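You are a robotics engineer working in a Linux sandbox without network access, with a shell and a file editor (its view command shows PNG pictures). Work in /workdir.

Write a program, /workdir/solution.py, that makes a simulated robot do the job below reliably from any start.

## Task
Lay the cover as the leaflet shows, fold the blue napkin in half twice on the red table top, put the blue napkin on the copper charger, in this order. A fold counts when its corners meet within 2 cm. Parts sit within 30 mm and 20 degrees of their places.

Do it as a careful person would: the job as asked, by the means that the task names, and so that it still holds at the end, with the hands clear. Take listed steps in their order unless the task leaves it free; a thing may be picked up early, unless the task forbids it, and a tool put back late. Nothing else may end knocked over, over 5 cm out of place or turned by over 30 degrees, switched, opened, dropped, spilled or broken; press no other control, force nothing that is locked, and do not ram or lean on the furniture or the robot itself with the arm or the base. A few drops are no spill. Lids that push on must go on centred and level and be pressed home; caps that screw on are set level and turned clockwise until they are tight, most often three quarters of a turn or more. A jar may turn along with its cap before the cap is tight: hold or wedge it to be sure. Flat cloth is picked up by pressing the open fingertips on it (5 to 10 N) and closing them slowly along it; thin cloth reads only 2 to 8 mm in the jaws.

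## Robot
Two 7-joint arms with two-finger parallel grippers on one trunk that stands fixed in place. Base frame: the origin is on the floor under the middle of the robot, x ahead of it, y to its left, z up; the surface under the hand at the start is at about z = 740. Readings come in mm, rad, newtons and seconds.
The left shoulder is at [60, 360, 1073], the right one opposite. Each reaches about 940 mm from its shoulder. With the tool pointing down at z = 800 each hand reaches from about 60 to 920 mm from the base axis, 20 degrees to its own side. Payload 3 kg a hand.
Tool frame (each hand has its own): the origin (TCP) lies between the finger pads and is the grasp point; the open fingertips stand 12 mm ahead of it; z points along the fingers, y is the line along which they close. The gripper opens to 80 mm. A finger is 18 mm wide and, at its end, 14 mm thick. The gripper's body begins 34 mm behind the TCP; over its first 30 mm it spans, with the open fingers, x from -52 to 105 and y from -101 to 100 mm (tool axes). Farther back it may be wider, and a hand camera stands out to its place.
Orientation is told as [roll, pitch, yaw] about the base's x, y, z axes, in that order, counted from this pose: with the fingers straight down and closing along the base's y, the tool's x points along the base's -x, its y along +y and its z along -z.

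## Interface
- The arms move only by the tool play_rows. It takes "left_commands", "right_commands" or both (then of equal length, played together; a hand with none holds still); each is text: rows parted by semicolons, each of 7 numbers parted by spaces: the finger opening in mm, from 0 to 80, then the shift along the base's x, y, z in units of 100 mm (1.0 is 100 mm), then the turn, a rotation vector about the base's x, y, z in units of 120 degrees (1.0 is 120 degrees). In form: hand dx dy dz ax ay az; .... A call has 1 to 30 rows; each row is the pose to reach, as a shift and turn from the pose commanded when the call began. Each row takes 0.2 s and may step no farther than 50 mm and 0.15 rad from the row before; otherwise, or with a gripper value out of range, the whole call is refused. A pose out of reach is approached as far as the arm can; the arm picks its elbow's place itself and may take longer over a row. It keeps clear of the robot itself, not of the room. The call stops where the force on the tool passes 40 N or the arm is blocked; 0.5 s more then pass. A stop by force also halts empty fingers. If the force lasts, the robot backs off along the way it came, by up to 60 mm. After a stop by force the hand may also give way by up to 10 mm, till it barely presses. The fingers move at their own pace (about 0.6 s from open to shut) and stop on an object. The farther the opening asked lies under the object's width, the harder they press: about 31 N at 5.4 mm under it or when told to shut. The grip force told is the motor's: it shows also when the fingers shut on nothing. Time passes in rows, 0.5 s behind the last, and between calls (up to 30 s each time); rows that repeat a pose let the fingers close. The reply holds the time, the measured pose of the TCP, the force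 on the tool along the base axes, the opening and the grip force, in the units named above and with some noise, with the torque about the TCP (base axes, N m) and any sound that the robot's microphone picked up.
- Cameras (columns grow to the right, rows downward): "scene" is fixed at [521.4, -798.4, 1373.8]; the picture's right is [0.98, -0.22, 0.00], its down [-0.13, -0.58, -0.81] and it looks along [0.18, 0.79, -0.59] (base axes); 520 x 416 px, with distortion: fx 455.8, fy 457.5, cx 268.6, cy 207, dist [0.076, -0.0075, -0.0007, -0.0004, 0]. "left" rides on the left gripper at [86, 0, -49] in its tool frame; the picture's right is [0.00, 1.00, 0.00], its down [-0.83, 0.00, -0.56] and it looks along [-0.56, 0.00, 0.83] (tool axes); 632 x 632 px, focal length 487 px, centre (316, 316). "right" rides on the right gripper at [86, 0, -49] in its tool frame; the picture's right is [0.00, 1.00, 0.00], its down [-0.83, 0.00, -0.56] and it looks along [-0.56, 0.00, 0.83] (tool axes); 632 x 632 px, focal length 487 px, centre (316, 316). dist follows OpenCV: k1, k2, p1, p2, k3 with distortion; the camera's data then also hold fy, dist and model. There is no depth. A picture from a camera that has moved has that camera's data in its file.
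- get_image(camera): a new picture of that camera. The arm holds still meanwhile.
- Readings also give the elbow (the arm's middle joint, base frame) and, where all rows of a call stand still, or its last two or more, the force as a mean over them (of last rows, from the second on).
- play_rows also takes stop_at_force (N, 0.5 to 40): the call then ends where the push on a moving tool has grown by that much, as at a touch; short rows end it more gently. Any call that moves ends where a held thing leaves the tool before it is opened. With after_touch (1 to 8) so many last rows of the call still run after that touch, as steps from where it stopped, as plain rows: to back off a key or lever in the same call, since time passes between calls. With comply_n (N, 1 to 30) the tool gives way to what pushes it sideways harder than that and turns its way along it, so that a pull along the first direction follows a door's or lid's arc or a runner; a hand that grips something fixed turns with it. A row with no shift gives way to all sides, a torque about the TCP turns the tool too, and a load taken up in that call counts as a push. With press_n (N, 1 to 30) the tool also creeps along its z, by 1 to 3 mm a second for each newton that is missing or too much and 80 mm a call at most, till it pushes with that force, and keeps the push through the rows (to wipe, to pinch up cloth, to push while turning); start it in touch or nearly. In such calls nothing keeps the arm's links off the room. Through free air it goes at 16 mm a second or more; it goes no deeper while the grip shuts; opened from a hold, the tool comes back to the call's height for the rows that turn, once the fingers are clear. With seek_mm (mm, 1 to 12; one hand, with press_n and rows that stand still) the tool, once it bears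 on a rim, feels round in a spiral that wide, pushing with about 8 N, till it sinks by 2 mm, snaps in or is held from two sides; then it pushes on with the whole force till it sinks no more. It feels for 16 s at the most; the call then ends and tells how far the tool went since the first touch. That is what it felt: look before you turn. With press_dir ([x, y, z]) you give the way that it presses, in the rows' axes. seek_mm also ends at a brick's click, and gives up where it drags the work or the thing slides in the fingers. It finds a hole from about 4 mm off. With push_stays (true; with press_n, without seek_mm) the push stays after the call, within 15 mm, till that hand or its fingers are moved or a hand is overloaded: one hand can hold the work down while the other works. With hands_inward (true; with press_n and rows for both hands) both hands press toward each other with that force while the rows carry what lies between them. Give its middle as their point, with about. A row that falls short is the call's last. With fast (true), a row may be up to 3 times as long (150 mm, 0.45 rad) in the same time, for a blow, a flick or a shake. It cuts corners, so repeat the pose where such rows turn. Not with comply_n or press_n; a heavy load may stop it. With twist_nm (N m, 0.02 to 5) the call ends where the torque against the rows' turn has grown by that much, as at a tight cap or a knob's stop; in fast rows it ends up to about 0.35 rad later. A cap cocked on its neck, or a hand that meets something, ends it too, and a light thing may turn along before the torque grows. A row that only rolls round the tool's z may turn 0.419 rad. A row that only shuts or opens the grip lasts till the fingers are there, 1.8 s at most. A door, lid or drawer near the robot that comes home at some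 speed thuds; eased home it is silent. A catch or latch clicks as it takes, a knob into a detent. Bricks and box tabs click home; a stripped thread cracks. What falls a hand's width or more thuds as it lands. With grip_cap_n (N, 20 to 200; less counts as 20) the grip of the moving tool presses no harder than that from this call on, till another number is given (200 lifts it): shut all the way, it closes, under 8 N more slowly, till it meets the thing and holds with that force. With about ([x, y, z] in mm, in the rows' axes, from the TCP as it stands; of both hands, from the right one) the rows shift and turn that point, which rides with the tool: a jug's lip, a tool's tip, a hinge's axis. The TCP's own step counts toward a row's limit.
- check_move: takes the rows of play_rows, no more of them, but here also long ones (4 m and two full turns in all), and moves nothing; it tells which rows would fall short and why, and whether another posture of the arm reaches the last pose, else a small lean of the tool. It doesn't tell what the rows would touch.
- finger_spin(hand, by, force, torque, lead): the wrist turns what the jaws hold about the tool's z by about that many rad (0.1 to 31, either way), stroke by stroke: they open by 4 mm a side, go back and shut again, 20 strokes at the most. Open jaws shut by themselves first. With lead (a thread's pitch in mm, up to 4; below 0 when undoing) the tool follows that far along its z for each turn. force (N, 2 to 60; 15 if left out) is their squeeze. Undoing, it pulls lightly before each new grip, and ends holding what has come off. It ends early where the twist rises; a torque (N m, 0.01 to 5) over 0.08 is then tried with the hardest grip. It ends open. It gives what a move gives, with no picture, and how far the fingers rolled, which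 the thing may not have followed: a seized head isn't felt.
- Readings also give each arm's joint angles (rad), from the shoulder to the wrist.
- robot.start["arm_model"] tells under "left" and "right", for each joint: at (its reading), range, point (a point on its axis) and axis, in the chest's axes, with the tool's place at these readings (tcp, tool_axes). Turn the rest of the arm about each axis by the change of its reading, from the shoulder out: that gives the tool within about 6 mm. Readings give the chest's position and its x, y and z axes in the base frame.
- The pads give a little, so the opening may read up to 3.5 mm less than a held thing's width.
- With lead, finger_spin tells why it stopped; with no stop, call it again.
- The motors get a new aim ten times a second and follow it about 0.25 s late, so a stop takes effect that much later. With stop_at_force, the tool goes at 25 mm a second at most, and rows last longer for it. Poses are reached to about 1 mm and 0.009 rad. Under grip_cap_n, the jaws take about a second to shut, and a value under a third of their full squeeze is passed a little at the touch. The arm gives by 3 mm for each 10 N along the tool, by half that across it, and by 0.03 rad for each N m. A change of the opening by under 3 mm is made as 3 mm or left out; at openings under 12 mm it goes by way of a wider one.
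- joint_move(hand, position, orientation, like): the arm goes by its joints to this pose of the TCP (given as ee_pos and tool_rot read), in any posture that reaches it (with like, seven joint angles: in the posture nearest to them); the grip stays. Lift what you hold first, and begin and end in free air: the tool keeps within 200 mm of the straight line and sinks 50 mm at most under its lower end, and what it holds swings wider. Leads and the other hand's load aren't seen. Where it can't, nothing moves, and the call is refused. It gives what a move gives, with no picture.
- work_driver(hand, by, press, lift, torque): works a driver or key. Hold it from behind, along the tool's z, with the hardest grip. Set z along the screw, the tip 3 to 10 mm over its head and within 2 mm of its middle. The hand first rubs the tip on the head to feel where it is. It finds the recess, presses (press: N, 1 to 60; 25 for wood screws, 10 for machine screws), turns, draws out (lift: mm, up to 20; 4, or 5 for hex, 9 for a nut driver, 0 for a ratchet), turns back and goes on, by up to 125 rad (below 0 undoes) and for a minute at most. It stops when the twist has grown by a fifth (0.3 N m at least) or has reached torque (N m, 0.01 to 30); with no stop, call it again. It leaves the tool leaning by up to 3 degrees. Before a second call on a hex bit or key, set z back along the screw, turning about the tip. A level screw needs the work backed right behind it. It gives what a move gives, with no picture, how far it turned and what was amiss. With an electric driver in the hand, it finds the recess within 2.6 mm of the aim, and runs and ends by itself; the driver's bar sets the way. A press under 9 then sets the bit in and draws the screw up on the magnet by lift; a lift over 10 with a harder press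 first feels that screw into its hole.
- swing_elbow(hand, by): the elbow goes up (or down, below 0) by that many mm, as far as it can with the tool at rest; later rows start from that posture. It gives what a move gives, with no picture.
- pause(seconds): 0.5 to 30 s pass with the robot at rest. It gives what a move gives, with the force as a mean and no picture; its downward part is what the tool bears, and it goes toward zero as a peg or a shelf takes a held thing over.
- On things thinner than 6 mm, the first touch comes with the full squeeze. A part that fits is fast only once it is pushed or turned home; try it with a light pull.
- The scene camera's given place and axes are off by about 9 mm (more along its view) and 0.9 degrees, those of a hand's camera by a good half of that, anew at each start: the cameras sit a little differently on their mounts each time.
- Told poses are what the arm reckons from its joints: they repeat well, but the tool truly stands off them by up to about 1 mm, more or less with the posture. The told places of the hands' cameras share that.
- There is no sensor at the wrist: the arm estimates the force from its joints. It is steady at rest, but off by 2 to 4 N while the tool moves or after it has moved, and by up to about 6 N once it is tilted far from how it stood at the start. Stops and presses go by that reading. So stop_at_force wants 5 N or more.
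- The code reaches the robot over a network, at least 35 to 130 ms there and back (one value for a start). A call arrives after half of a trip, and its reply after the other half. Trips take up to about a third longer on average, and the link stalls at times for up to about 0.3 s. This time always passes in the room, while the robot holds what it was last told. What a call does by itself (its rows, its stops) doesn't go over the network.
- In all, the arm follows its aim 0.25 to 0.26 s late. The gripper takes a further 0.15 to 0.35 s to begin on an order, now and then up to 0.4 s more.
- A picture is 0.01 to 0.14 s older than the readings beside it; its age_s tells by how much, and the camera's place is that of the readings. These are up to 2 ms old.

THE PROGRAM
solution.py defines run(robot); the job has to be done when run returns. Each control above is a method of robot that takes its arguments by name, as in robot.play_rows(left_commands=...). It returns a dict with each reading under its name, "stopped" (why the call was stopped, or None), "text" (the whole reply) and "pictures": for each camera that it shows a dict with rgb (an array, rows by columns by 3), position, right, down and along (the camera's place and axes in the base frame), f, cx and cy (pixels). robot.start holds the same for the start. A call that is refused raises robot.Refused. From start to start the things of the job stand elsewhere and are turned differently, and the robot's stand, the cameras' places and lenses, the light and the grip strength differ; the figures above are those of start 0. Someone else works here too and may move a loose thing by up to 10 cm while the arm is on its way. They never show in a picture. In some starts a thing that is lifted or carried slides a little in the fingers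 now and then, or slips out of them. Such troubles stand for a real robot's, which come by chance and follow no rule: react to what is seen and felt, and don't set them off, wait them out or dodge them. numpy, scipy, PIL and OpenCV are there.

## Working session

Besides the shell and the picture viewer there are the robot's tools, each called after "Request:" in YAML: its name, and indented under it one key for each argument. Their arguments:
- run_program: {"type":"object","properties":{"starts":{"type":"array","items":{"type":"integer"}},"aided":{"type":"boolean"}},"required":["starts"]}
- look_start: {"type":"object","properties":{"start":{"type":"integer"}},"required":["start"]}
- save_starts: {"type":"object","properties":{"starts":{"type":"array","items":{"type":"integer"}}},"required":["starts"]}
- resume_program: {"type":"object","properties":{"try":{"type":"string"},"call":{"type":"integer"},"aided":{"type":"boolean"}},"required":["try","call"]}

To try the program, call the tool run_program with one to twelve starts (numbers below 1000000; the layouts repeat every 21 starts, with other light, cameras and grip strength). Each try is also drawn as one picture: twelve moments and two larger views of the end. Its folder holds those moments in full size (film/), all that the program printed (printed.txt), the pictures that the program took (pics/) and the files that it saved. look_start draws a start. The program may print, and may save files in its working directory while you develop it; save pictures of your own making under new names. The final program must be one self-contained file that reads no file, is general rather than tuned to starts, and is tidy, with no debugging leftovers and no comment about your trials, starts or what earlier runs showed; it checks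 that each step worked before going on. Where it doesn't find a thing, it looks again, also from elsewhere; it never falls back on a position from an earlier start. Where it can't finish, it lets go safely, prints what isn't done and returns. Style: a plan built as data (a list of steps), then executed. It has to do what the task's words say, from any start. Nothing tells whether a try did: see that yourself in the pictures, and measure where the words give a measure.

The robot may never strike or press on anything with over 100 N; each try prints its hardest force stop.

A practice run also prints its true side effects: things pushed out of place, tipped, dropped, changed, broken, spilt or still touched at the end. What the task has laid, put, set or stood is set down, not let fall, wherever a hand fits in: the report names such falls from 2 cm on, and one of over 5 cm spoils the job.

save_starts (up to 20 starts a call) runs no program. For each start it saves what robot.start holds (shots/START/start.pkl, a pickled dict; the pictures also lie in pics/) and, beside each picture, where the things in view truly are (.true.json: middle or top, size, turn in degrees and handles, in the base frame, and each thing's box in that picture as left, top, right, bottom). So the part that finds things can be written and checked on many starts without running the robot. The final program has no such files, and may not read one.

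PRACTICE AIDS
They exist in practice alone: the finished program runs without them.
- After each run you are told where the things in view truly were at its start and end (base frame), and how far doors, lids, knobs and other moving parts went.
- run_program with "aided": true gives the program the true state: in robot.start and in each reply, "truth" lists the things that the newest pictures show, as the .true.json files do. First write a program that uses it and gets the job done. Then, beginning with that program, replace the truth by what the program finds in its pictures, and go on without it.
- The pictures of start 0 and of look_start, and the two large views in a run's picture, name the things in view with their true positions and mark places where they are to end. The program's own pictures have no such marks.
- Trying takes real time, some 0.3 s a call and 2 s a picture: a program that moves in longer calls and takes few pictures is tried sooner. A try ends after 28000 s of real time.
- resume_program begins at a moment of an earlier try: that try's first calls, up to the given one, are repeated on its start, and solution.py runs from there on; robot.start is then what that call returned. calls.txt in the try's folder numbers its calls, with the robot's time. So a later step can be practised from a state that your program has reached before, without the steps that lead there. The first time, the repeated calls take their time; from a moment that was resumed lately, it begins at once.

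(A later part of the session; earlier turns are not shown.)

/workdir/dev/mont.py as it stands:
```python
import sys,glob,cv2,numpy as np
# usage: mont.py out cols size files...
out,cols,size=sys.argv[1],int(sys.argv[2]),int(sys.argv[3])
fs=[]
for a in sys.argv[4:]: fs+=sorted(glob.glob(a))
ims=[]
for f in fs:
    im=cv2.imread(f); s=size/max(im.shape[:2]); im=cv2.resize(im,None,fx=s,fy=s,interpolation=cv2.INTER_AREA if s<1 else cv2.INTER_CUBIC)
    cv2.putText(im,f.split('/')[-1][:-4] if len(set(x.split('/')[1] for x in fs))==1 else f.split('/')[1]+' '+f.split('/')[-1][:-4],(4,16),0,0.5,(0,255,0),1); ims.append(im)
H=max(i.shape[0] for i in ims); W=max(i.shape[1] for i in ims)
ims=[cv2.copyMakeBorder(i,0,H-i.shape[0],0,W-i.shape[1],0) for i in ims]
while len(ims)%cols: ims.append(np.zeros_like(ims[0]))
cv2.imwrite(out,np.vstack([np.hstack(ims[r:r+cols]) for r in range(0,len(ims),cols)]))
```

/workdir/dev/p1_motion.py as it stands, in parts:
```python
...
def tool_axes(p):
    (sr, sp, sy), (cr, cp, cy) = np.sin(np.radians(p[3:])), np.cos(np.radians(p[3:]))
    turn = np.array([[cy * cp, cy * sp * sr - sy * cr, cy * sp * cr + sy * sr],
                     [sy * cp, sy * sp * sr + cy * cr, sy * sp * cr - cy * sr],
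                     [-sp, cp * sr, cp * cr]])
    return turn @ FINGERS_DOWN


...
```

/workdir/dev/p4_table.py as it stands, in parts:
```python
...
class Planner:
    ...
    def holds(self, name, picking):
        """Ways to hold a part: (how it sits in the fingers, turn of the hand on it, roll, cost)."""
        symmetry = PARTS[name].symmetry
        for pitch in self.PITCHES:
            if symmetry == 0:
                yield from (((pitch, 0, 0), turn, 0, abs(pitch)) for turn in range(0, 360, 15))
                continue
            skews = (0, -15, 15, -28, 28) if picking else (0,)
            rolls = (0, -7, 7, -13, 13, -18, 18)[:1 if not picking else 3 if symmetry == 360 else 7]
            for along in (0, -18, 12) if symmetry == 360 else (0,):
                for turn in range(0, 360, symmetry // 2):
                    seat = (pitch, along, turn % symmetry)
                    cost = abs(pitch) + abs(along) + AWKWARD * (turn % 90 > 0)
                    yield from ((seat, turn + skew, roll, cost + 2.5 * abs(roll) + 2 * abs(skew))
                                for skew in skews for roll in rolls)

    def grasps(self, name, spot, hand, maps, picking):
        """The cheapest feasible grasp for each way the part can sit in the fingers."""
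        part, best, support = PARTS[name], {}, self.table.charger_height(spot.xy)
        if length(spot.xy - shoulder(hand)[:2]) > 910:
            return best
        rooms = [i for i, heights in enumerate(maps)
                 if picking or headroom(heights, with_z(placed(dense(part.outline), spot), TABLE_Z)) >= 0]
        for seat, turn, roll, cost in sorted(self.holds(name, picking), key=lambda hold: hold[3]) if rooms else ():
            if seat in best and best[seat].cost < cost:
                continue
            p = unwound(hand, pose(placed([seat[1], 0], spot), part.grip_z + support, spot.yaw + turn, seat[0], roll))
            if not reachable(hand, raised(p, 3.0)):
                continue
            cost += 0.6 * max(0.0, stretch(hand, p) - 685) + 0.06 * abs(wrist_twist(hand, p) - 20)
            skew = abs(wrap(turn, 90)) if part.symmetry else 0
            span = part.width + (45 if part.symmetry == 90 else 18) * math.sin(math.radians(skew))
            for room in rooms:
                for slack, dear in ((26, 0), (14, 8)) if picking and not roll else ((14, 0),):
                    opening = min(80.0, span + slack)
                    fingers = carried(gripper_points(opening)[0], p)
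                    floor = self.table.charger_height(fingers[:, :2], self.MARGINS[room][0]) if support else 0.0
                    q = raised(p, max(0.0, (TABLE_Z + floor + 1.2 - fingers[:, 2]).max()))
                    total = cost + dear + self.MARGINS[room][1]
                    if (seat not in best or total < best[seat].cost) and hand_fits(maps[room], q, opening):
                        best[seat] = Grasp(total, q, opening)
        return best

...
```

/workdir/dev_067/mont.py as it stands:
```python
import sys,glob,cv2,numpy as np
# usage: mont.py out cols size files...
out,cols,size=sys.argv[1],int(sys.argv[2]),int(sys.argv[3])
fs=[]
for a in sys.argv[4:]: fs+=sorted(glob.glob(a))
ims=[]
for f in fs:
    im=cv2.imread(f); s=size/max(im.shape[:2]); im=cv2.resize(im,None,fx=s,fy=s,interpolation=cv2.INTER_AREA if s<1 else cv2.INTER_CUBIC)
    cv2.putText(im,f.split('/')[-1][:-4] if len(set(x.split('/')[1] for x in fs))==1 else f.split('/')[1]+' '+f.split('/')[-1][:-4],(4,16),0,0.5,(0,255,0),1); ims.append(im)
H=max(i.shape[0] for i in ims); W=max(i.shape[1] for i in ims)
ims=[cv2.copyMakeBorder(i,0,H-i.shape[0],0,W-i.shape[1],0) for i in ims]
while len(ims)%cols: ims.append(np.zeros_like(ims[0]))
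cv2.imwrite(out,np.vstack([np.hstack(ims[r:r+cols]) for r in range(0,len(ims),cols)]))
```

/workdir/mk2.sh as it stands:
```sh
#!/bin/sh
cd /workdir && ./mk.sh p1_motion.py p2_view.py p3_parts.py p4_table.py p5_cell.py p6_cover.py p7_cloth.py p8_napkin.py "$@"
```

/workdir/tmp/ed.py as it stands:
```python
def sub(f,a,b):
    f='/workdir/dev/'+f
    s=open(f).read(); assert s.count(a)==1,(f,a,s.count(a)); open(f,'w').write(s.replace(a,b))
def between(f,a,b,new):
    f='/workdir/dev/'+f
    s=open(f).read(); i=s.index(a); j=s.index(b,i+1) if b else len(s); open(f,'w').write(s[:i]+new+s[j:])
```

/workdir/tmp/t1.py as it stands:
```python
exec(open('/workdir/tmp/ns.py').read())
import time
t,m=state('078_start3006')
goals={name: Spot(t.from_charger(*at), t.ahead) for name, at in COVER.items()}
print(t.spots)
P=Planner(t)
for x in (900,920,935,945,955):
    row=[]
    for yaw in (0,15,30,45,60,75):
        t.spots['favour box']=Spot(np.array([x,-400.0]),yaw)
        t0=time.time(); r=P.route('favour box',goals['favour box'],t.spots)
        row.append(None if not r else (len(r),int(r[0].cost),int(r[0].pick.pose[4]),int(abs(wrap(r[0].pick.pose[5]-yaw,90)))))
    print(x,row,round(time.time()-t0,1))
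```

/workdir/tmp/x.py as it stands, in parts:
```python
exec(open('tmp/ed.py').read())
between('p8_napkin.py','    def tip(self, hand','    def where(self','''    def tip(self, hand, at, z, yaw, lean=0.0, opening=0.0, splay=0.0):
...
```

```bash
cd /workdir; python3 - <<'E'
exec(open('tmp/ed.py').read())
between('p4_table.py','''            for along in (0, -18, 12) if symmetry''','''                    yield from ((seat, turn + skew''','''            for along, back in ((0, 0), (-18, 0), (12, 0)) if symmetry == 360 else ((0, 0), (0, 16)):
                for turn in range(0, 360, 180 if symmetry == 360 else 90):
                    seat = (pitch, along, back, turn % symmetry)
                    cost = abs(pitch) + abs(along) + 4 * back
''')
sub('p4_table.py','(((pitch, 0, 0), turn, 0, abs(pitch))','(((pitch, 0, 0, 0), turn, 0, abs(pitch))')
sub('p4_table.py','''spot.yaw + turn, seat[0], roll))
''','''spot.yaw + turn, seat[0], roll))
            p[:3] -= seat[2] * tool_axes(p)[:, 2]
''')
sub('p4_table.py','''        """Ways to hold a part: (how it sits in the fingers, turn of the hand on it, roll, cost)."""''','''        """Ways to hold a part: (seat, turn of the hand on it, roll, cost). The seat tells how it sits in the
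        fingers: their pitch, their place along it, how far they stay back from its middle, and its turn."""''')
E
sed -i 's/(900,920,935,945,955)/(900,920,935,945,955,965)/' tmp/t1.py; python3 tmp/t1.py; sed -n '/def pick(self/,/def carrying_way/p' dev/p6_cover.py | head -5; ./mk2.sh p9_job.py spy.py full.py e15.py
```

```text
{'fork': Spot(xy=array([636. ,  12.4]), yaw=np.float64(0.09654196847267826)), 'tea light': Spot(xy=array([701., 105.]), yaw=0.0), 'glass': Spot(xy=array([ 799.7, -311.7]), yaw=0.0), 'favour box': Spot(xy=array([ 945.9, -376.4]), yaw=np.float64(-43.77857672190302)), 'spoon': Spot(xy=array([ 630.6, -364.5]), yaw=np.float64(-6.6744687529781))}
900 [(1, 94, -20, 0), (1, 106, -20, 0), (1, 128, 20, 0), (1, 124, 20, 0), (1, 110, 20, 0), (1, 95, -20, 0)] 0.1
920 [(1, 128, 30, 0), (1, 131, 30, 0), (1, 143, -20, 0), (1, 143, -20, 0), (1, 131, 30, 0), (1, 128, 30, 0)] 0.9
935 [(1, 147, 38, 0), (1, 150, 38, 0), (1, 180, 38, 15), (1, 176, 30, 0), (1, 164, 38, 0), (1, 147, 38, 0)] 0.8
945 [(1, 273, 38, 0), (1, 276, 38, 0), (1, 306, 38, 15), (1, 303, 30, 0), (1, 287, 45, 0), (1, 273, 38, 0)] 0.8
955 [(1, 290, 45, 0), (1, 320, 45, 15), (1, 353, 38, 15), (1, 333, 45, 0), (1, 307, 45, 0), (1, 290, 45, 0)] 0.8
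965 [None, None, None, None, None, None] 0.1
    def pick(self, hand, name, p):
        self.arms.move(hand, p, step=5.0, stop_at_force=7.0)
        if self.arms.measured(hand)[2] > p[2] + 3.0:
            raise Trouble("the fingers met something on the way down")
        self.arms.grip(hand, 0.0)
1993 ../solution.py
```

Request:
run_program:
  starts: [3001,3006,3010,3017,3018,3020]
  aided: true

```text
start 3001: the program ran to its end; ended at 527 s after 291 calls; force stops 0; side effects: none; picture: runs/080_start3001/film.png
truly, at the start (base frame, mm): dessert fork middle [845.0, 333.0, 746.0], turned -72.0 degrees; dessert spoon middle [725.0, 281.0, 747.0], turned -84.0 degrees; blue shot glass middle [820.0, 122.0, 774.0], turned -116.0 degrees; pink favour box middle [777.0, -384.0, 761.0], turned -53.0 degrees; gold tea light middle [701.0, 106.0, 755.0], turned -86.0 degrees; blue napkin middle [588.0, 220.0, 758.0], its own corners [[619.0, 304.0, 742.0], [673.0, 174.0, 741.0], [638.0, 104.0, 741.0], [505.0, 228.0, 741.0]], 29% lying open; red table top top [810.0, 0.0, 740.0], turned -90.0 degrees; cover charger top [650.0, -170.0, 745.0], turned -90.0 degrees; copper charger middle [650.0, -170.0, 747.0], turned -90.0 degrees; leaflet middle [968.0, -25.0, 873.0], turned -90.0 degrees
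truly, at the end (base frame, mm): dessert fork middle [630.0, 15.0, 746.0], turned 0.0 degrees; dessert spoon middle [628.0, -363.0, 747.0], turned 0.0 degrees; blue shot glass middle [797.0, -312.0, 774.0], turned -176.0 degrees; pink favour box middle [807.0, -42.0, 761.0], turned -90.0 degrees; gold tea light middle [842.0, -172.0, 755.0], turned -131.0 degrees; blue napkin middle [607.0, 184.0, 743.0], its own corners [[635.0, 111.0, 741.0], [631.0, 110.0, 740.0], [720.0, 95.0, 743.0], [722.0, 99.0, 744.0]], 33% lying open; red table top top [810.0, 0.0, 740.0], turned -90.0 degrees; cover charger top [650.0, -170.0, 745.0], turned -90.0 degrees; leaflet middle [968.0, -25.0, 873.0], turned -90.0 degrees; copper charger middle [650.0, -170.0, 747.0], turned -90.0 degrees
UNDONE ['F1 6', "9@514 the napkin's corner is not where it should be"]

start 3006: the program ran to its end; ended at 527 s after 297 calls; force stops 0; side effects: none; picture: runs/080_start3006/film.png
truly, at the start (base frame, mm): dessert fork middle [827.0, 272.0, 746.0], turned -92.0 degrees; dessert spoon middle [762.0, 301.0, 747.0], turned -85.0 degrees; blue shot glass middle [733.0, 30.0, 774.0], turned -76.0 degrees; pink favour box middle [939.0, -376.0, 761.0], turned -44.0 degrees; gold tea light middle [699.0, 106.0, 755.0], turned -110.0 degrees; blue napkin middle [588.0, 220.0, 758.0], its own corners [[619.0, 304.0, 742.0], [673.0, 174.0, 741.0], [638.0, 104.0, 741.0], [505.0, 228.0, 741.0]], 29% lying open; red table top top [810.0, 0.0, 740.0], turned -90.0 degrees; cover charger top [650.0, -170.0, 745.0], turned -90.0 degrees; copper charger middle [650.0, -170.0, 747.0], turned -90.0 degrees
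truly, at the end (base frame, mm): dessert fork middle [629.0, 13.0, 746.0], turned -1.0 degrees; dessert spoon middle [627.0, -361.0, 747.0], turned 0.0 degrees; blue shot glass middle [797.0, -310.0, 774.0], turned -90.0 degrees; pink favour box middle [806.0, -47.0, 761.0], turned -4.0 degrees; gold tea light middle [843.0, -171.0, 755.0], turned -124.0 degrees; blue napkin middle [602.0, 181.0, 744.0], its own corners [[628.0, 97.0, 741.0], [622.0, 99.0, 741.0], [653.0, 105.0, 749.0], [687.0, 104.0, 758.0]], 29% lying open; red table top top [810.0, 0.0, 740.0], turned -90.0 degrees; cover charger top [650.0, -170.0, 745.0], turned -90.0 degrees; leaflet middle [1014.0, 5.0, 873.0], turned -101.0 degrees; copper charger middle [650.0, -170.0, 747.0], turned -90.0 degrees
UNDONE ['F1 9', "9@515 the napkin's corner is not where it should be"]

start 3010: the program ran to its end; ended at 551 s after 304 calls; force stops 0; side effects: none; picture: runs/080_start3010/film.png
truly, at the start (base frame, mm): dessert fork middle [856.0, 373.0, 746.0], turned -95.0 degrees; dessert spoon middle [741.0, 402.0, 747.0], turned -103.0 degrees; blue shot glass middle [840.0, 228.0, 774.0], turned -97.0 degrees; pink favour box middle [871.0, -311.0, 761.0], turned -49.0 degrees; gold tea light middle [731.0, 201.0, 755.0], turned -123.0 degrees; blue napkin middle [588.0, 320.0, 758.0], its own corners [[619.0, 404.0, 742.0], [673.0, 274.0, 741.0], [638.0, 204.0, 741.0], [505.0, 328.0, 741.0]], 29% lying open; red table top top [810.0, 100.0, 740.0], turned -90.0 degrees; cover charger top [650.0, -70.0, 745.0], turned -90.0 degrees; copper charger middle [650.0, -70.0, 747.0], turned -90.0 degrees
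truly, at the end (base frame, mm): dessert fork middle [629.0, 111.0, 746.0], turned 0.0 degrees; dessert spoon middle [627.0, -263.0, 747.0], turned 0.0 degrees; blue shot glass middle [798.0, -209.0, 774.0], turned -173.0 degrees; pink favour box middle [806.0, 59.0, 761.0], turned 0.0 degrees; gold tea light middle [844.0, -69.0, 755.0], turned 163.0 degrees; blue napkin middle [602.0, 301.0, 744.0], its own corners [[631.0, 226.0, 741.0], [626.0, 226.0, 740.0], [585.0, 285.0, 743.0], [706.0, 194.0, 743.0]], 32% lying open; red table top top [810.0, 100.0, 740.0], turned -90.0 degrees; cover charger top [650.0, -70.0, 745.0], turned -90.0 degrees; copper charger middle [650.0, -70.0, 747.0], turned -90.0 degrees; leaflet middle [1011.0, 73.0, 873.0], turned -84.0 degrees
UNDONE ['F1 11', "9@539 the napkin's corner is not where it should be"]

start 3017: the program ran to its end; ended at 665 s after 355 calls; force stops 0; side effects: none; picture: runs/080_start3017/film.png
truly, at the start (base frame, mm): dessert fork middle [823.0, 237.0, 746.0], turned -71.0 degrees; dessert spoon middle [727.0, 195.0, 747.0], turned -85.0 degrees; blue shot glass middle [734.0, 10.0, 774.0], turned -78.0 degrees; pink favour box middle [896.0, -380.0, 761.0], turned -64.0 degrees; gold tea light middle [732.0, -69.0, 755.0], turned -70.0 degrees; blue napkin middle [588.0, 120.0, 758.0], its own corners [[619.0, 205.0, 742.0], [673.0, 74.0, 741.0], [638.0, 4.0, 741.0], [505.0, 128.0, 741.0]], 29% lying open; red table top top [810.0, -100.0, 740.0], turned -90.0 degrees; cover charger top [650.0, -270.0, 745.0], turned -90.0 degrees; copper charger middle [650.0, -270.0, 747.0], turned -90.0 degrees
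truly, at the end (base frame, mm): dessert fork middle [630.0, -85.0, 746.0], turned 0.0 degrees; dessert spoon middle [629.0, -458.0, 747.0], turned 0.0 degrees; blue shot glass middle [798.0, -409.0, 774.0], turned -108.0 degrees; pink favour box middle [801.0, -140.0, 761.0], turned -93.0 degrees; gold tea light middle [843.0, -270.0, 755.0], turned -130.0 degrees; blue napkin middle [649.0, -265.0, 748.0], its own corners [[561.0, -329.0, 747.0], [562.0, -329.0, 746.0], [565.0, -290.0, 758.0], [566.0, -298.0, 764.0]], 24% lying open; red table top top [810.0, -100.0, 740.0], turned -90.0 degrees; cover charger top [650.0, -270.0, 745.0], turned -90.0 degrees; copper charger middle [650.0, -270.0, 747.0], turned -90.0 degrees
DONE ['F1 9', 'F2 38', 'F3 38', 'F4 41']

start 3018: the program ran to its end; ended at 295 s after 165 calls; force stops 0; side effects: none; picture: runs/080_start3018/film.png
truly, at the start (base frame, mm): dessert fork middle [820.0, 270.0, 746.0], turned -93.0 degrees; dessert spoon middle [899.0, 374.0, 747.0], turned -91.0 degrees; blue shot glass middle [742.0, 152.0, 774.0], turned -56.0 degrees; pink favour box middle [687.0, -308.0, 761.0], turned -95.0 degrees; gold tea light middle [821.0, 135.0, 755.0], turned -104.0 degrees; blue napkin middle [588.0, 320.0, 758.0], its own corners [[619.0, 404.0, 742.0], [673.0, 274.0, 741.0], [638.0, 204.0, 741.0], [505.0, 328.0, 741.0]], 29% lying open; red table top top [810.0, 100.0, 740.0], turned -90.0 degrees; cover charger top [650.0, -70.0, 745.0], turned -90.0 degrees; copper charger middle [650.0, -70.0, 747.0], turned -90.0 degrees
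truly, at the end (base frame, mm): dessert spoon middle [580.0, -304.0, 747.0], turned 24.0 degrees; pink favour box middle [649.0, -360.0, 761.0], turned -91.0 degrees; gold tea light middle [821.0, 135.0, 755.0], turned -104.0 degrees; blue napkin middle [588.0, 320.0, 758.0], its own corners [[619.0, 404.0, 742.0], [673.0, 274.0, 741.0], [638.0, 204.0, 741.0], [505.0, 328.0, 741.0]], 29% lying open; copper charger middle [650.0, -70.0, 747.0], turned -90.0 degrees
UNDONE ['2@158 the left hand did not get there (fell short)', '2@293 the right hand did not get there (fell short)', '2@294 the right hand did not get there (fell short)', '2@295 the right hand did not get there (fell short)']

start 3020: the program ran to its end; ended at 534 s after 296 calls; force stops 1, the hardest at 40 N; side effects: none; picture: runs/080_start3020/film.png
truly, at the start (base frame, mm): dessert fork middle [882.0, 181.0, 746.0], turned -104.0 degrees; dessert spoon middle [756.0, 203.0, 747.0], turned -93.0 degrees; blue shot glass middle [702.0, 33.0, 774.0], turned -123.0 degrees; pink favour box middle [801.0, -474.0, 761.0], turned -84.0 degrees; gold tea light middle [785.0, -49.0, 755.0], turned -119.0 degrees; blue napkin middle [588.0, 120.0, 758.0], its own corners [[619.0, 204.0, 742.0], [673.0, 74.0, 741.0], [638.0, 4.0, 741.0], [505.0, 128.0, 741.0]], 29% lying open; red table top top [810.0, -100.0, 740.0], turned -90.0 degrees; cover charger top [650.0, -270.0, 745.0], turned -90.0 degrees; copper charger middle [650.0, -270.0, 747.0], turned -90.0 degrees
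truly, at the end (base frame, mm): dessert fork middle [629.0, -86.0, 746.0], turned 0.0 degrees; dessert spoon middle [628.0, -462.0, 747.0], turned -1.0 degrees; blue shot glass middle [800.0, -411.0, 774.0], turned -63.0 degrees; pink favour box middle [809.0, -141.0, 761.0], turned 180.0 degrees; gold tea light middle [842.0, -271.0, 755.0], turned -134.0 degrees; blue napkin middle [560.0, 192.0, 743.0], its own corners [[578.0, 78.0, 741.0], [571.0, 79.0, 741.0], [586.0, 88.0, 745.0], [589.0, 87.0, 744.0]], 26% lying open; cover charger top [650.0, -270.0, 745.0], turned -90.0 degrees; copper charger middle [650.0, -270.0, 747.0], turned -90.0 degrees
UNDONE ['F1 9', 'F2 20', '10@533 the hands did not get there (stopped in row 17 (left hand): the force ']
```

```bash
cd /workdir; for s in 3001 3006 3017; do echo "--- $s"; awk '/^== 8/{f=1} /^== 10/{f=0} f' runs/080_start$s/log.txt | grep -v '^  look' | cut -c1-190 | tail -n +9; done
```

```text
--- 3001
    T 450  [[87, 564, 360], [85, 565, 26], [77, 234, 21], [77, 231, 352]] open 0.06 top 360 sides [333, 334, 331, 331] max 473
    end [307, 272] expected [311, 260]
    end [-18, 275] expected [-22, 260]
    T 460 free [[313, 361, 262], [310, 272, 1], [-19, 272, -1], [-21, 366, 254]] open 0.31 top 262 sides [334, 275, 329, 271] max 432
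  let go [[287, 294], [6, 289]] [1.7, 1.7]
    T 468 held [[316, 284, 34], [310, 272, 1], [-21, 269, -3], [-18, 280, 27]] open 0.5 top 35 sides [334, 35, 331, 32] max 339
    T 488  [[315, 272, 2], [310, 272, 1], [-21, 268, -7], [-16, 270, -4]] open 0.5 top 11 sides [331, 5, 331, 6] max 336
== 9 fold it in half again  call 264 T 488
    T 490  [[315, 272, 2], [310, 272, 1], [-21, 268, -7], [-16, 270, -4]] open 0.5 top 11 sides [331, 5, 331, 6] max 336
    end [-23, 430] expected [-19, 432]
    end [-22, 271] expected [-19, 269]
  scoop [[-23, 405], [-22, 288]]
    T 496 before [[315, 272, 2], [310, 272, 1], [-21, 268, -7], [-16, 270, -4]] open 0.5 top 11 sides [331, 5, 331, 6] max 336
   widths [2.2, 2.2]
fold it in half again: the napkin's corner is not where it should be
  let go [[230, 405], [230, 287]] [2.2, 2.2]
    T 520 held [[186, 281, 1], [181, 280, 1], [230, 270, 58], [231, 273, 58]] open 0.26 top 61 sides [73, 5, 75, 3] max 76
--- 3006
    T 452  [[87, 578, 359], [77, 567, 23], [88, 243, 27], [90, 256, 355]] open 0.07 top 359 sides [322, 336, 324, 328] max 471
    end [299, 272] expected [311, 263]
    end [-17, 274] expected [-22, 263]
    T 462 free [[312, 364, 261], [298, 269, 2], [-22, 276, -5], [-19, 366, 257]] open 0.31 top 261 sides [331, 276, 320, 277] max 435
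  let go [[281, 294], [5, 288]] [1.5, 1.5]
    T 469 held [[311, 283, 33], [299, 272, 2], [-19, 273, -15], [-22, 277, 29]] open 0.49 top 34 sides [333, 35, 318, 44] max 333
    T 489  [[309, 271, 1], [300, 272, 1], [-18, 273, -17], [-15, 268, -11]] open 0.49 top 11 sides [324, 9, 318, 8] max 327
== 9 fold it in half again  call 270 T 489
    T 490  [[309, 271, 1], [300, 272, 1], [-18, 273, -17], [-15, 268, -11]] open 0.49 top 11 sides [324, 9, 318, 8] max 327
    end [-20, 429] expected [-15, 431]
    end [-17, 273] expected [-15, 266]
  scoop [[-20, 404], [-17, 290]]
    T 496 before [[309, 271, 1], [300, 272, 1], [-18, 273, -17], [-15, 268, -11]] open 0.49 top 11 sides [324, 9, 318, 8] max 327
   widths [1.9, 2.3]
fold it in half again: the napkin's corner is not where it should be
  let go [[230, 404], [230, 288]] [1.9, 2.3]
    T 521 held [[176, 268, 2], [171, 270, 1], [229, 275, 61], [230, 274, 62]] open 0.27 top 67 sides [80, 5, 83, 1] max 84
--- 3017
    T 451  [[91, 557, 357], [82, 549, 23], [73, 220, 24], [77, 226, 356]] open 0.05 top 358 sides [331, 334, 329, 332] max 474
    end [300, 369] expected [311, 360]
    end [-22, 379] expected [-22, 360]
    T 460 free [[314, 463, 261], [302, 368, 1], [-24, 376, -2], [-20, 466, 258]] open 0.3 top 261 sides [334, 277, 326, 275] max 437
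  let go [[283, 391], [-1, 392]] [1.8, 1.8]
    T 468 held [[311, 381, 33], [303, 371, 1], [-18, 373, -21], [-24, 382, 31]] open 0.49 top 34 sides [335, 34, 321, 53] max 335
    T 488  [[310, 371, 1], [303, 371, 1], [-19, 373, -20], [-15, 371, -12]] open 0.49 top 11 sides [325, 7, 322, 9] max 329
== 9 fold it in half again  call 258 T 488
    T 489  [[310, 371, 1], [303, 371, 1], [-19, 373, -20], [-15, 371, -12]] open 0.49 top 11 sides [325, 7, 322, 9] max 329
    end [-18, 533] expected [-13, 536]
    end [-18, 373] expected [-16, 370]
  scoop [[-18, 508], [-18, 390]]
    T 495 before [[310, 371, 1], [303, 371, 1], [-19, 373, -20], [-15, 371, -12]] open 0.49 top 11 sides [325, 7, 322, 9] max 329
   widths [2.1, 4.5]
    end [180, 532] expected [190, 532]
    end [177, 371] expected [190, 366]
    T 513 free [[173, 369, 1], [169, 370, 1], [23, 379, 156], [28, 376, 166]] open 0.24 top 185 sides [219, 4, 213, 11] max 219
  open [[150, 506], [148, 388]] [2.1, 4.2] [[-15, -17, -91], [15, -17, 89]]
    T 518 held [[172, 369, 1], [169, 370, 1], [142, 375, 15], [149, 372, 20]] open 0.23 top 38 sides [29, 3, 30, 9] max 33
    T 531  [[173, 369, 2], [169, 370, 1], [138, 373, 17], [149, 375, 24]] open 0.23 top 24 sides [33, 4, 35, 13] max 38
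```

```bash
cd /workdir; awk '$1>266 && $1<285' runs/080_start3001/q.txt | sed 's/), (/ | /' | tr -d '[](),' | cut -c1-150; f=$(ls runs/080_start3001/pics/*.png | tail -3)" "$(ls runs/080_start3006/pics/*.png | tail -2); echo $f; python3 dev/mont.py tmp/a.png 3 420 $f
```

```text
268 491 600 190 1152 0 22 -10 -0.0 0.3 0.4 1.4 -0.0 1.8 0.2 430 -430 1050 0 0 0 -0.1 -0.5 -0.1 2.6 -0.1 1.0 -0.1 
269 494 436 380 893 0 0 -91 -0.1 -0.2 0.1 2.8 0.0 0.5 -1.7 436 61 892 0 0 90 0.5 0.3 0.3 2.2 -0.2 0.7 -0.6 
270 496 436 249 882 0 -16 -90 0.2 -0.1 0.1 2.8 0.6 0.5 -1.9 435 111 881 0 -16 90 0.4 0.4 0.4 2.2 0.0 0.4 -0.8 
274 499 454 242 805 30 -14 -90 1.1 0.3 -0.7 2.6 2.6 0.3 -3.6 455 111 804 -30 -15 90 1.5 0.7 -0.6 2.2 -0.3 -0.2 -0.1 
275 504 478 242 778 30 -14 -90 1.4 0.6 -0.9 2.5 2.5 0.5 -3.2 477 111 777 -30 -15 90 1.4 0.8 -0.6 2.2 -0.3 -0.2 -0.1 
276 507 445 237 760 30 -14 -90 1.5 0.7 -0.9 2.6 2.6 0.6 -3.2 443 115 759 -30 -15 90 1.5 0.8 -0.6 2.2 -0.2 -0.3 -0.1 
277 510 431 238 927 1 -17 -90 1.0 -0.3 -0.8 2.8 0.1 0.5 -1.4 430 115 925 0 -17 90 0.2 0.4 0.7 2.2 -0.0 0.4 -0.7 
278 511 431 238 927 0 -17 -90 0.8 -0.3 -0.6 2.8 0.3 0.5 -1.6 430 115 926 0 -17 90 0.2 0.4 0.7 2.2 -0.0 0.4 -0.7 
279 512 430 238 926 0 -17 -90 0.8 -0.3 -0.6 2.8 0.3 0.5 -1.6 430 115 926 0 -17 90 0.4 0.3 0.5 2.2 0.1 0.4 -0.8 
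280 514 478 238 917 15 -17 -90 1.1 -0.2 -0.7 2.8 0.6 0.2 -1.8 477 115 915 -15 -17 90 0.7 0.4 0.2 2.2 -0.2 0.2 -0.5 
283 515 478 238 950 15 -17 -90 0.8 -0.3 -0.6 2.8 0.3 0.2 -1.6 477 115 949 -15 -17 90 0.6 0.3 0.2 2.2 -0.2 0.3 -0.5 
284 516 491 237 962 0 -17 -90 0.8 -0.2 -0.6 2.6 0.3 0.7 -1.6 490 114 961 0 -17 90 0.4 0.3 0.4 2.0 0.1 0.6 -0.9 
runs/080_start3001/pics/319_left.png runs/080_start3001/pics/320_right.png runs/080_start3001/pics/325_scene.png runs/080_start3006/pics/327_right.png runs/080_start3006/pics/332_scene.png
```

View /workdir/tmp/a.png

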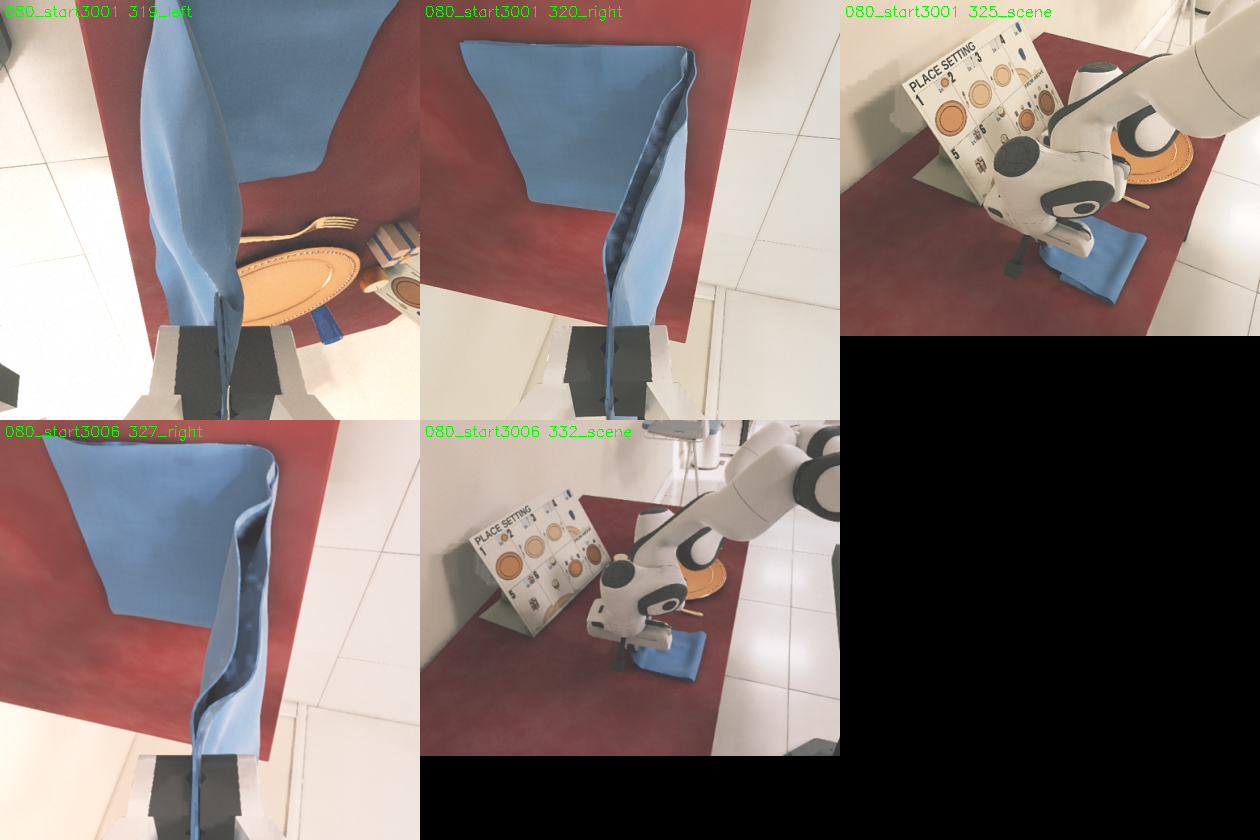

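```bash
cd /workdir; awk '/^== 9/{f=1} f' runs/080_start3020/log.txt | cut -c1-330 | tail -n 12; tail -5 runs/080_start3020/q.txt | sed 's/), (/ | /' | tr -d '[](),' | cut -c1-150; echo; cut -c1-330 runs/080_start3018/log.txt | head -30
```

```text
    end [190, 529] expected [190, 529]
    end [183, 374] expected [190, 362]
    T 497 free [[181, 373, 1], [174, 371, 1], [23, 372, 183], [24, 371, 183]] open 0.25 top 187 sides [240, 7, 236, 1] max 241
  open [[157, 505], [152, 390]] [2.0, 2.3] [[-15, -17, -92], [15, -17, 88]]
    T 502 held [[182, 373, 1], [175, 370, 1], [157, 373, 38], [157, 372, 36]] open 0.24 top 39 sides [43, 7, 41, 2] max 44
  look 516 [[16, 542], [18, 373], [186, 373], [182, 543]] size 167 169 turn 1 miss [2, 4, 7, 4] fill 0.97
    T 516  [[181, 373, 1], [175, 370, 1], [182, 386, 5], [185, 387, 4]] open 0.26 top 29 sides [14, 6, 17, 3] max 19
== 10 turn its open side to the edge  call 286 T 516
  look 517 [[17, 541], [17, 373], [185, 372], [183, 542]] size 167 169 turn -0 miss [2, 4, 8, 3] fill 0.98
    T 517  [[181, 373, 1], [175, 370, 1], [182, 386, 5], [185, 387, 4]] open 0.26 top 29 sides [14, 6, 17, 3] max 19
   STOP 532.8 stopped in row 17 (left hand): the force on the tool passed its limit at 40 N (the readings are from after the stop); the commanded pose is now the measured one [] {'left': ([637, 249, 753, 0, 0, -132], [646, 238, 753, 0, 0, -139], [326, 390, 1260]), 'right': ([488, 126, 753, 0, 0, 48], [483, 136, 753, 0, 0, 41], [
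turn its open side to the edge: the hands did not get there (stopped in row 17 (left hand): the force on the tool passed its limit at 40 N (the readings are from after the stop); the commanded pose is now the measured one)
292 524 552 294 822 0 0 -90 0.9 0.4 -0.7 2.4 0.6 0.5 -1.9 552 79 821 0 0 90 0.4 0.7 0.4 1.8 -0.4 0.7 -0.6 
293 526 566 293 761 0 0 -90 0.8 0.6 -0.6 2.3 0.8 0.5 -2.0 538 80 761 0 0 90 0.4 0.8 0.4 1.8 -0.4 0.6 -0.6 
294 528 567 294 753 0 0 -90 0.8 0.6 -0.5 2.3 0.8 0.4 -2.0 538 80 753 0 0 90 0.4 0.8 0.4 1.8 -0.5 0.6 -0.5 
295 533 637 249 753 0 0 -132 -0.2 0.7 0.4 2.0 -0.6 0.5 -1.7 488 126 753 0 0 48 0.6 0.8 0.2 1.8 -0.3 0.6 0.2 stopped in row 17 left hand:
296 534 636 250 880 0 1 -132 -0.4 0.5 0.6 2.1 -0.4 0.7 -1.8 490 125 879 0 0 48 0.6 0.6 0.3 1.8 -0.2 0.8 0.1 

== 0 look the table over  call 0 T 0
== 1 lay the fork  call 41 T 56
  70 fork left c60 [822, 268, -93]->[630, 114, 0] lift 85
== 2 lay the spoon  call 58 T 94
  108 pull spoon Spot(xy=array([902., 373.]), yaw=np.float64(-89.85494491995382)) [907, 383, 759, 0, 30, -179] [832, 382, 759, 0, 30, -179]
  133 spoon left c178 [822, 368, -71]->[628, -259, 0] lift 85
   STOP 151.3 stopped in row 18 (left hand): the held thing left the tool; the commanded pose is now the measured one [] {'left': ([609, -260, 841, 0, -20, 0], [610, -259, 841, 0, -20, 0], [232, 88, 1127])}
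moving the spoon: the left hand did not get there (stopped in row 18 (left hand): the held thing left the tool; the commanded pose is now the measured one)
   STOP 158.2 fell short ['left hand out of reach, approached as far as the arm can: row 7 (row 7: the arm would meet the other arm; short by 14.0 mm and 0.105 rad)'] {'left': ([485, -282, 951, 0, -8, 4], [462, -316, 952, 0, -12, 21], [182, 101, 1230])}
lay the spoon: the left hand did not get there (fell short)
== 2 lay the spoon  call 84 T 158
  249 favour box right c43 [688, -307, -6]->[650, -360, 0] lift 28
  271 pull spoon Spot(xy=array([ 624., -228.]), yaw=np.float64(7.501314332648548)) [591, -232, 758, 0, 20, 193] [546, -321, 758, 0, 20, 193]
   STOP 293.1 fell short ['right hand out of reach, approached as far as the arm can: row 10 (row 10: joint 5, 6 at its end (1 is at the shoulder); short by 2.0 mm and 0.105 rad)'] {'right': ([540, -320, 902, -1, 18, 142], [527, -319, 960, 0, 10, 3], [238, -246, 1322])}
lay the spoon: the right hand did not get there (fell short)
== 2 lay the spoon  call 163 T 293
   STOP 293.8 fell short ['right hand out of reach, approached as far as the arm can: row 1 (row 1: joint 5, 6 at its end (1 is at the shoulder); short by 17.0 mm and 0.105 rad)'] {'right': ([540, -318, 904, -1, 18, 142], [628, -94, 1143, 0, 15, 14], [237, -245, 1322])}
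lay the spoon: the right hand did not get there (fell short)
== 2 lay the spoon  call 164 T 294
   STOP 294.6 fell short ['right hand out of reach, approached as far as the arm can: row 1 (row 1: joint 5, 6 at its end (1 is at the shoulder); short by 16.0 mm and 0.105 rad)'] {'right': ([540, -317, 906, -1, 18, 141], [628, -94, 1143, 0, 15, 14], [235, -243, 1323])}
lay the spoon: the right hand did not get there (fell short)
```

```bash
cd /workdir; ls runs/080_start3020/pics/*.png | tail -9 | xargs -n1 basename | tr '\n' ' '; echo; ls runs/080_start3017/pics/*.png | tail -42 | xargs -n1 basename | tr '\n' ' '; grep -h widths runs/0{66,73,80}_*/log.txt | tr -d '\n'
```

```text
310_left.png 311_right.png 312_scene.png 314_scene.png 320_left.png 321_scene.png 322_scene.png 324_left.png 325_scene.png 
250_scene.png 259_left.png 260_right.png 261_scene.png 278_scene.png 282_left.png 283_right.png 284_scene.png 286_scene.png 293_left.png 294_scene.png 295_scene.png 297_left.png 298_scene.png 302_left.png 303_right.png 304_scene.png 312_left.png 313_right.png 314_scene.png 316_scene.png 322_left.png 323_scene.png 324_scene.png 326_left.png 327_scene.png 338_left.png 339_scene.png 350_left.png 351_scene.png 352_scene.png 356_right.png 359_left.png 360_scene.png 368_left.png 369_right.png 370_scene.png 380_scene.png 387_right.png 388_scene.png 389_scene.png 391_right.png    widths [1.6, 1.6]   widths [2.2, 2.2]   widths [3.4, 2.4]   widths [1.6, 1.6]   widths [2.3, 2.8]   widths [1.8, 1.8]   widths [2.2, 2.2]   widths [3.5, 3.1]   widths [1.8, 1.8]   widths [2.1, 2.1]   widths [3.6, 3.1]   widths [1.9, 1.9]   widths [2.2, 2.2]   widths [1.9, 1.9]   widths [2.2, 2.2]   widths [3.5, 3.2]   widths [1.6, 1.8]   widths [2.2, 2.2]   widths [3.4, 3.1]   widths [1.6, 1.6]   widths [2.3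, 2.3]   widths [3.9, 3.2]   widths [1.7, 1.7]   widths [1.9, 1.9]   widths [2.2, 2.2]   widths [5.3, 3.1]   widths [1.7, 1.7]   widths [2.2, 2.2]   widths [1.5, 1.5]   widths [1.9, 2.3]   widths [1.6, 1.6]   widths [2.3, 1.6]   widths [1.8, 1.8]   widths [2.1, 4.5]   widths [3.5, 5.2]   widths [1.7, 1.7]   widths [2.0, 2.3]
```

```bash
cd /workdir; cat > tmp/crop.py <<'E'
import sys,numpy as np,cv2
from PIL import Image
# crop.py out cols size files: crops round the blue cloth
out,cols,size=sys.argv[1],int(sys.argv[2]),int(sys.argv[3]); ims=[]
for f in sys.argv[4:]:
    a=np.array(Image.open(f))[...,:3]; x=a.astype(float)+4
    g=np.log(x[...,1]/x[...,0]); b=np.log(x[...,2]/x[...,1])
    m=cv2.morphologyEx(((g>0.03)&(b>0.03)&(b<0.33)).astype(np.uint8),cv2.MORPH_OPEN,np.ones((7,7),np.uint8))
    n,l,st,_=cv2.connectedComponentsWithStats(m)
    if n>1:
        x0,y0,w,h,_=st[1+st[1:,4].argmax()]; s=int(max(w,h)*1.15); cx,cy=x0+w//2,y0+h//2
        a=cv2.getRectSubPix(a,(s,s),(float(cx),float(cy)))
    a=cv2.resize(a,(size,size),interpolation=cv2.INTER_CUBIC)
    cv2.putText(a,f.split('/')[-3][4:].replace('start','')+' '+f.split('/')[-1][:-4],(3,14),0,0.45,(0,255,0),1); ims.append(a)
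while len(ims)%cols: ims.append(np.zeros_like(ims[0]))
Image.fromarray(np.vstack([np.hstack(ims[i:i+cols]) for i in range(0,len(ims),cols)])).save(out)
E
A=runs/080_start3020/pics; B=runs/080_start3017/pics; python3 tmp/crop.py tmp/a.png 3 400 $A/311_right.png $A/314_scene.png $A/320_left.png $B/313_right.png $B/322_left.png $B/387_right.png
```

```text
(no output)
```

View /workdir/tmp/a.png

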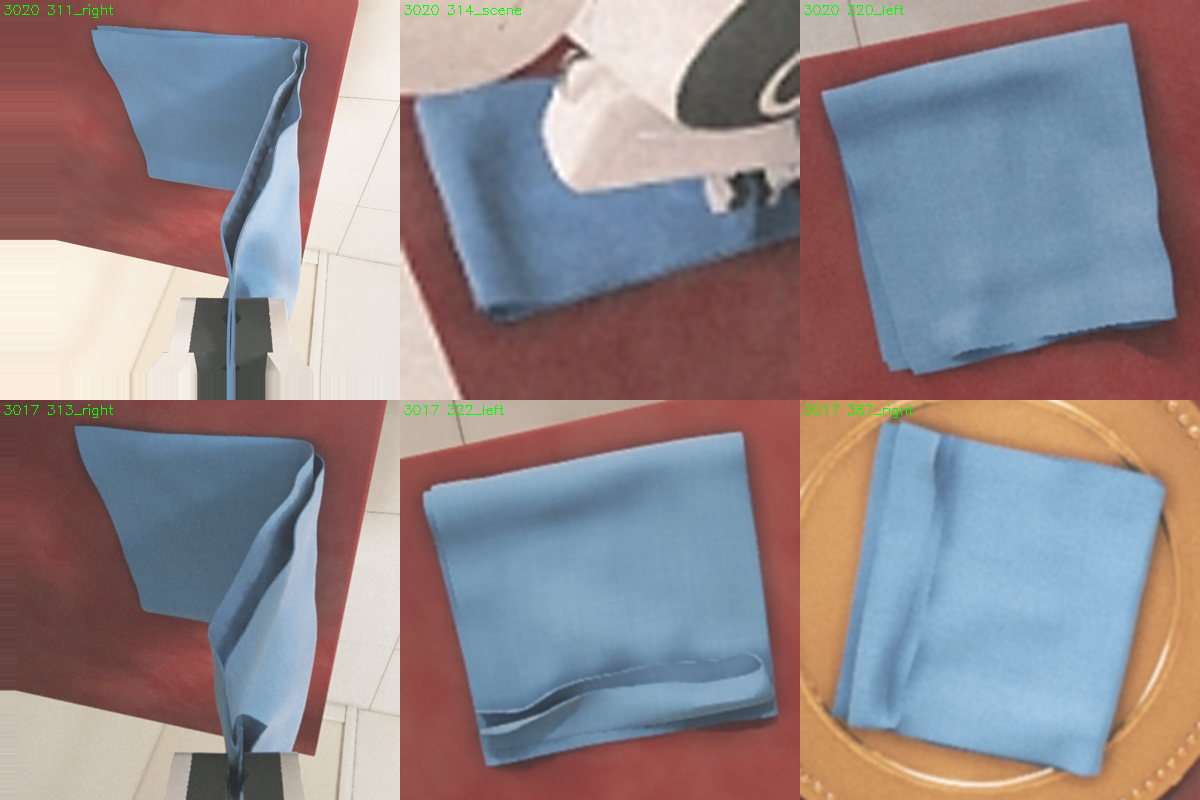

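```bash
cd /workdir; cat > tmp/folds.py <<'E'
import re,glob,sys,numpy as np
for f in sorted(sum((glob.glob('/workdir/runs/%s_*/log.txt'%r) for r in sys.argv[1:]),[])):
    L=open(f).read().split('\n'); step=None; rows={}
    for l in L:
        if l.startswith('=='): step=int(l.split()[1])
        m=re.match(r'\s+T (\d+) (\w*) (\[\[.*\]\]) open (\S+) top (\d+)',l)
        if m and step in(8,9,10,11): rows.setdefault(step,{})[m[2]]=(np.array(eval(m[3])),int(m[5]))
    if 9 in rows and 'free' in rows[9]:
        r=rows[9]; fr=r['free'][0]; top=np.argsort(fr[:,2])[2:]; bot=np.argsort(fr[:,2])[:2]
        out=f.split('/')[-2]
        for k in('held',''):
            if k in r:
                c,t=r[k]; o=c[bot].mean(0); out+=' | %s bot %s top %s h%d'%(k,(c[bot[0]]-c[bot[1]])[:2].tolist(),np.rint(c[top]-o).astype(int).tolist(),t)
        for s in(10,11):
            if s in rows and '' in rows[s]: c=rows[s][''][0]; out+=' F%d'%np.linalg.norm(c[:,None]-c,axis=2).max()
        print(out)
E
python3 tmp/folds.py 06[0-9] 07[0-9] 080
```

```text
061_start0 | held bot [3, 0] top [[16, 53, 181], [16, 59, 182]] h183 |  bot [4, 1] top [[-329, 6, -10], [-327, 10, -7]] h11
062_start7 | held bot [4, 1] top [[-20, -4, 26], [-18, -2, 30]] h43 |  bot [4, 1] top [[1, -2, 2], [9, 2, 3]] h27 F69
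063_start16 | held bot [2, -5] top [[-18, 6, 37], [-17, 4, 40]] h44 |  bot [1, -6] top [[10, 2, 4], [12, 0, 3]] h16 F13
063_start8 | held bot [2, 1] top [[-26, 2, 34], [-25, 6, 36]] h38 |  bot [2, 1] top [[-1, 0, 3], [3, 4, 4]] h16 F7
063_start9 | held bot [5, 0] top [[-20, 13, 35], [-18, 2, 40]] h41 |  bot [5, 0] top [[-2, 16, 24], [16, 2, 3]] h31 F30
066_start11 | held bot [1, -2] top [[-30, 2, 29], [-28, 17, 35]] h36 |  bot [1, -2] top [[-12, -1, 2], [0, 10, 4]] h22 F15 F15
066_start17 | held bot [4, -2] top [[-26, 0, 34], [-25, 8, 34]] h36 |  bot [4, -1] top [[-3, -2, 4], [-2, 4, 4]] h15 F8 F8
066_start18 | held bot [3, -1] top [[-26, 4, 36], [-26, 8, 36]] h38 |  bot [3, -1] top [[-2, 0, 4], [4, 6, 4]] h18 F5 F9
066_start19 | held bot [2, -4] top [[-25, -2, 31], [-24, 3, 32]] h35 |  bot [2, -4] top [[-5, -3, 4], [-2, 0, 4]] h12 F8
066_start5 | held bot [0, -3] top [[-26, 6, 36], [-25, 12, 40]] h41 |  bot [0, -3] top [[-2, 0, 4], [4, 6, 4]] h14 F7 F9
073_start11 | held bot [2, -3] top [[-31, 0, 29], [-28, 8, 37]] h40 |  bot [1, -2] top [[-10, -2, 2], [0, 5, 4]] h17 F12 F15
073_start13 | held bot [0, 1] top [[-26, -2, 29], [-25, 14, 34]] h35 |  bot [0, 0] top [[-9, -4, 0], [1, 9, 4]] h25 F15 F20
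073_start19 | held bot [3, -3] top [[-28, -2, 33], [-28, 4, 35]] h37 |  bot [3, -3] top [[-4, -4, 2], [-2, 2, 4]] h14 F5 F8
075_start14 | held bot [5, -4] top [[-12, 5, 33], [-12, 3, 33]] h35 |  bot [5, -5] top [[6, 0, 6], [8, 0, 4]] h16 F9 F9
077_start14 | held bot [5, -4] top [[-10, 7, 33], [-10, 2, 32]] h35 |  bot [5, -4] top [[6, 0, 8], [8, 0, 4]] h16 F11 F10
080_start3017 | held bot [3, -1] top [[-28, 6, 14], [-22, 2, 19]] h38 |  bot [4, -1] top [[-33, 4, 16], [-22, 6, 22]] h24 F38 F40
080_start3020 | held bot [7, 3] top [[-22, 2, 37], [-22, 0, 35]] h39 |  bot [6, 3] top [[4, 14, 4], [7, 16, 3]] h29 F19
```

```bash
cd /workdir; ls runs | awk -F_ '$1>=67 && $1<=77' | tr '\n' ' '; echo; for r in runs/06[7-9]_* runs/07[0-2]_*; do echo "-- $r"; cat $r/printed.txt $r/log.txt 2>/dev/null | awk '/^== 9/{f=1} /^== 10/{f=0} f' | grep -E ' T |widths|end' | cut -c1-130 | head -9; done
```

```text
067_start0 067_start17 067_start7 068_start17 069_start17 070_start17 071_start17 072_start17 073_start11 073_start12 073_start13 073_start14 073_start15 073_start19 073_start7 073_start9 074_start9 075_start14 076_start14 077_start14 
-- runs/067_start0
-- runs/067_start17
-- runs/067_start7
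-- runs/068_start17
-- runs/069_start17
-- runs/070_start17
-- runs/071_start17
-- runs/072_start17
```

```bash
cd /workdir; for r in runs/067_* runs/06[89]_* runs/07[0-2]_*; do echo "-- $r"; cat $r/printed.txt $r/log.txt 2>/dev/null | grep -E ' T ' | cut -c1-120 | head -4; done | head -40; grep -l 'drag_out' dev/e1*.py
```

```text
-- runs/067_start0
-- runs/067_start17
-- runs/067_start7
-- runs/068_start17
== 11 put the napkin on the charger  call 0 T 529
    T 540  [[25, 364, 1], [28, 367, 1], [24, 369, 5], [31, 368, 5]] open 0.26 top 15 sides [7, 3, 6, 7] max 7
    T 556 before [[-19, 356, -7], [-17, 359, -7], [-23, 361, 0], [-17, 360, 2]] open 0.26 top 15 sides [10, 3, 9, 6] max
    T 583 held [[230, 266, 57], [229, 269, 51], [231, 273, 63], [230, 270, 54]] open 0.2 top 63 sides [5, 6, 12, 9] max 
-- runs/069_start17
-- runs/070_start17
    T 585 held [[230, 265, 56], [230, 269, 52], [231, 272, 62], [231, 270, 54]] open 0.19 top 62 sides [5, 5, 10, 8] max
== 11 put the napkin on the charger  call 0 T 529
    T 540  [[25, 364, 1], [28, 367, 1], [24, 369, 5], [31, 368, 5]] open 0.26 top 15 sides [7, 3, 6, 7] max 7
    T 556 before [[-18, 355, -6], [-16, 357, -6], [-22, 360, 2], [-16, 359, 3]] open 0.26 top 15 sides [10, 2, 10, 6] ma
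-- runs/071_start17
== 11 put the napkin on the charger  call 0 T 529
    T 541  [[25, 364, 1], [28, 367, 1], [24, 369, 5], [31, 368, 5]] open 0.26 top 15 sides [7, 3, 6, 7] max 7
    T 557 before [[-14, 351, -3], [-13, 354, -3], [-17, 356, 4], [-11, 355, 5]] open 0.26 top 16 sides [9, 3, 8, 6] max 
    T 584 held [[230, 265, 56], [230, 268, 52], [231, 272, 62], [230, 269, 53]] open 0.2 top 62 sides [5, 5, 10, 9] max 
-- runs/072_start17
== 11 put the napkin on the charger  call 0 T 529
    T 546  [[25, 364, 1], [28, 367, 1], [24, 369, 5], [31, 368, 5]] open 0.26 top 15 sides [7, 3, 6, 7] max 7
    T 560 before [[-12, 353, 0], [-11, 356, -1], [-14, 358, 4], [-8, 357, 5]] open 0.26 top 16 sides [7, 3, 6, 6] max 7
    T 586 held [[133, -72, 34], [134, -69, 31], [132, -65, 41], [135, -68, 32]] open 0.24 top 43 sides [4, 4, 10, 9] max
```

```bash
cd /workdir; cat runs/080_start3020/pics/320_left.json | tr -d '\n ' | cut -c1-500; echo; ls runs/080_start3020/pics | grep 320; ls runs/080_start3020/
```

```text
{"position":[495.7,201.1,1228.9],"right":[0.1881,0.9821,0.0042],"down":[0.9607,-0.1848,0.2072],"along":[0.2042,-0.035,-0.9783],"f":487.3,"cx":316.0,"cy":316.0,"age_s":0.052}

320_left.json
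320_left.png
calls.txt
film
film.png
log.txt
pics
printed.txt
q.txt
s_0.pkl
s_106.pkl
s_121.pkl
s_136.pkl
s_151.pkl
s_207.pkl
s_211.pkl
s_257.pkl
s_286.pkl
s_39.pkl
s_66.pkl
solution.py
```

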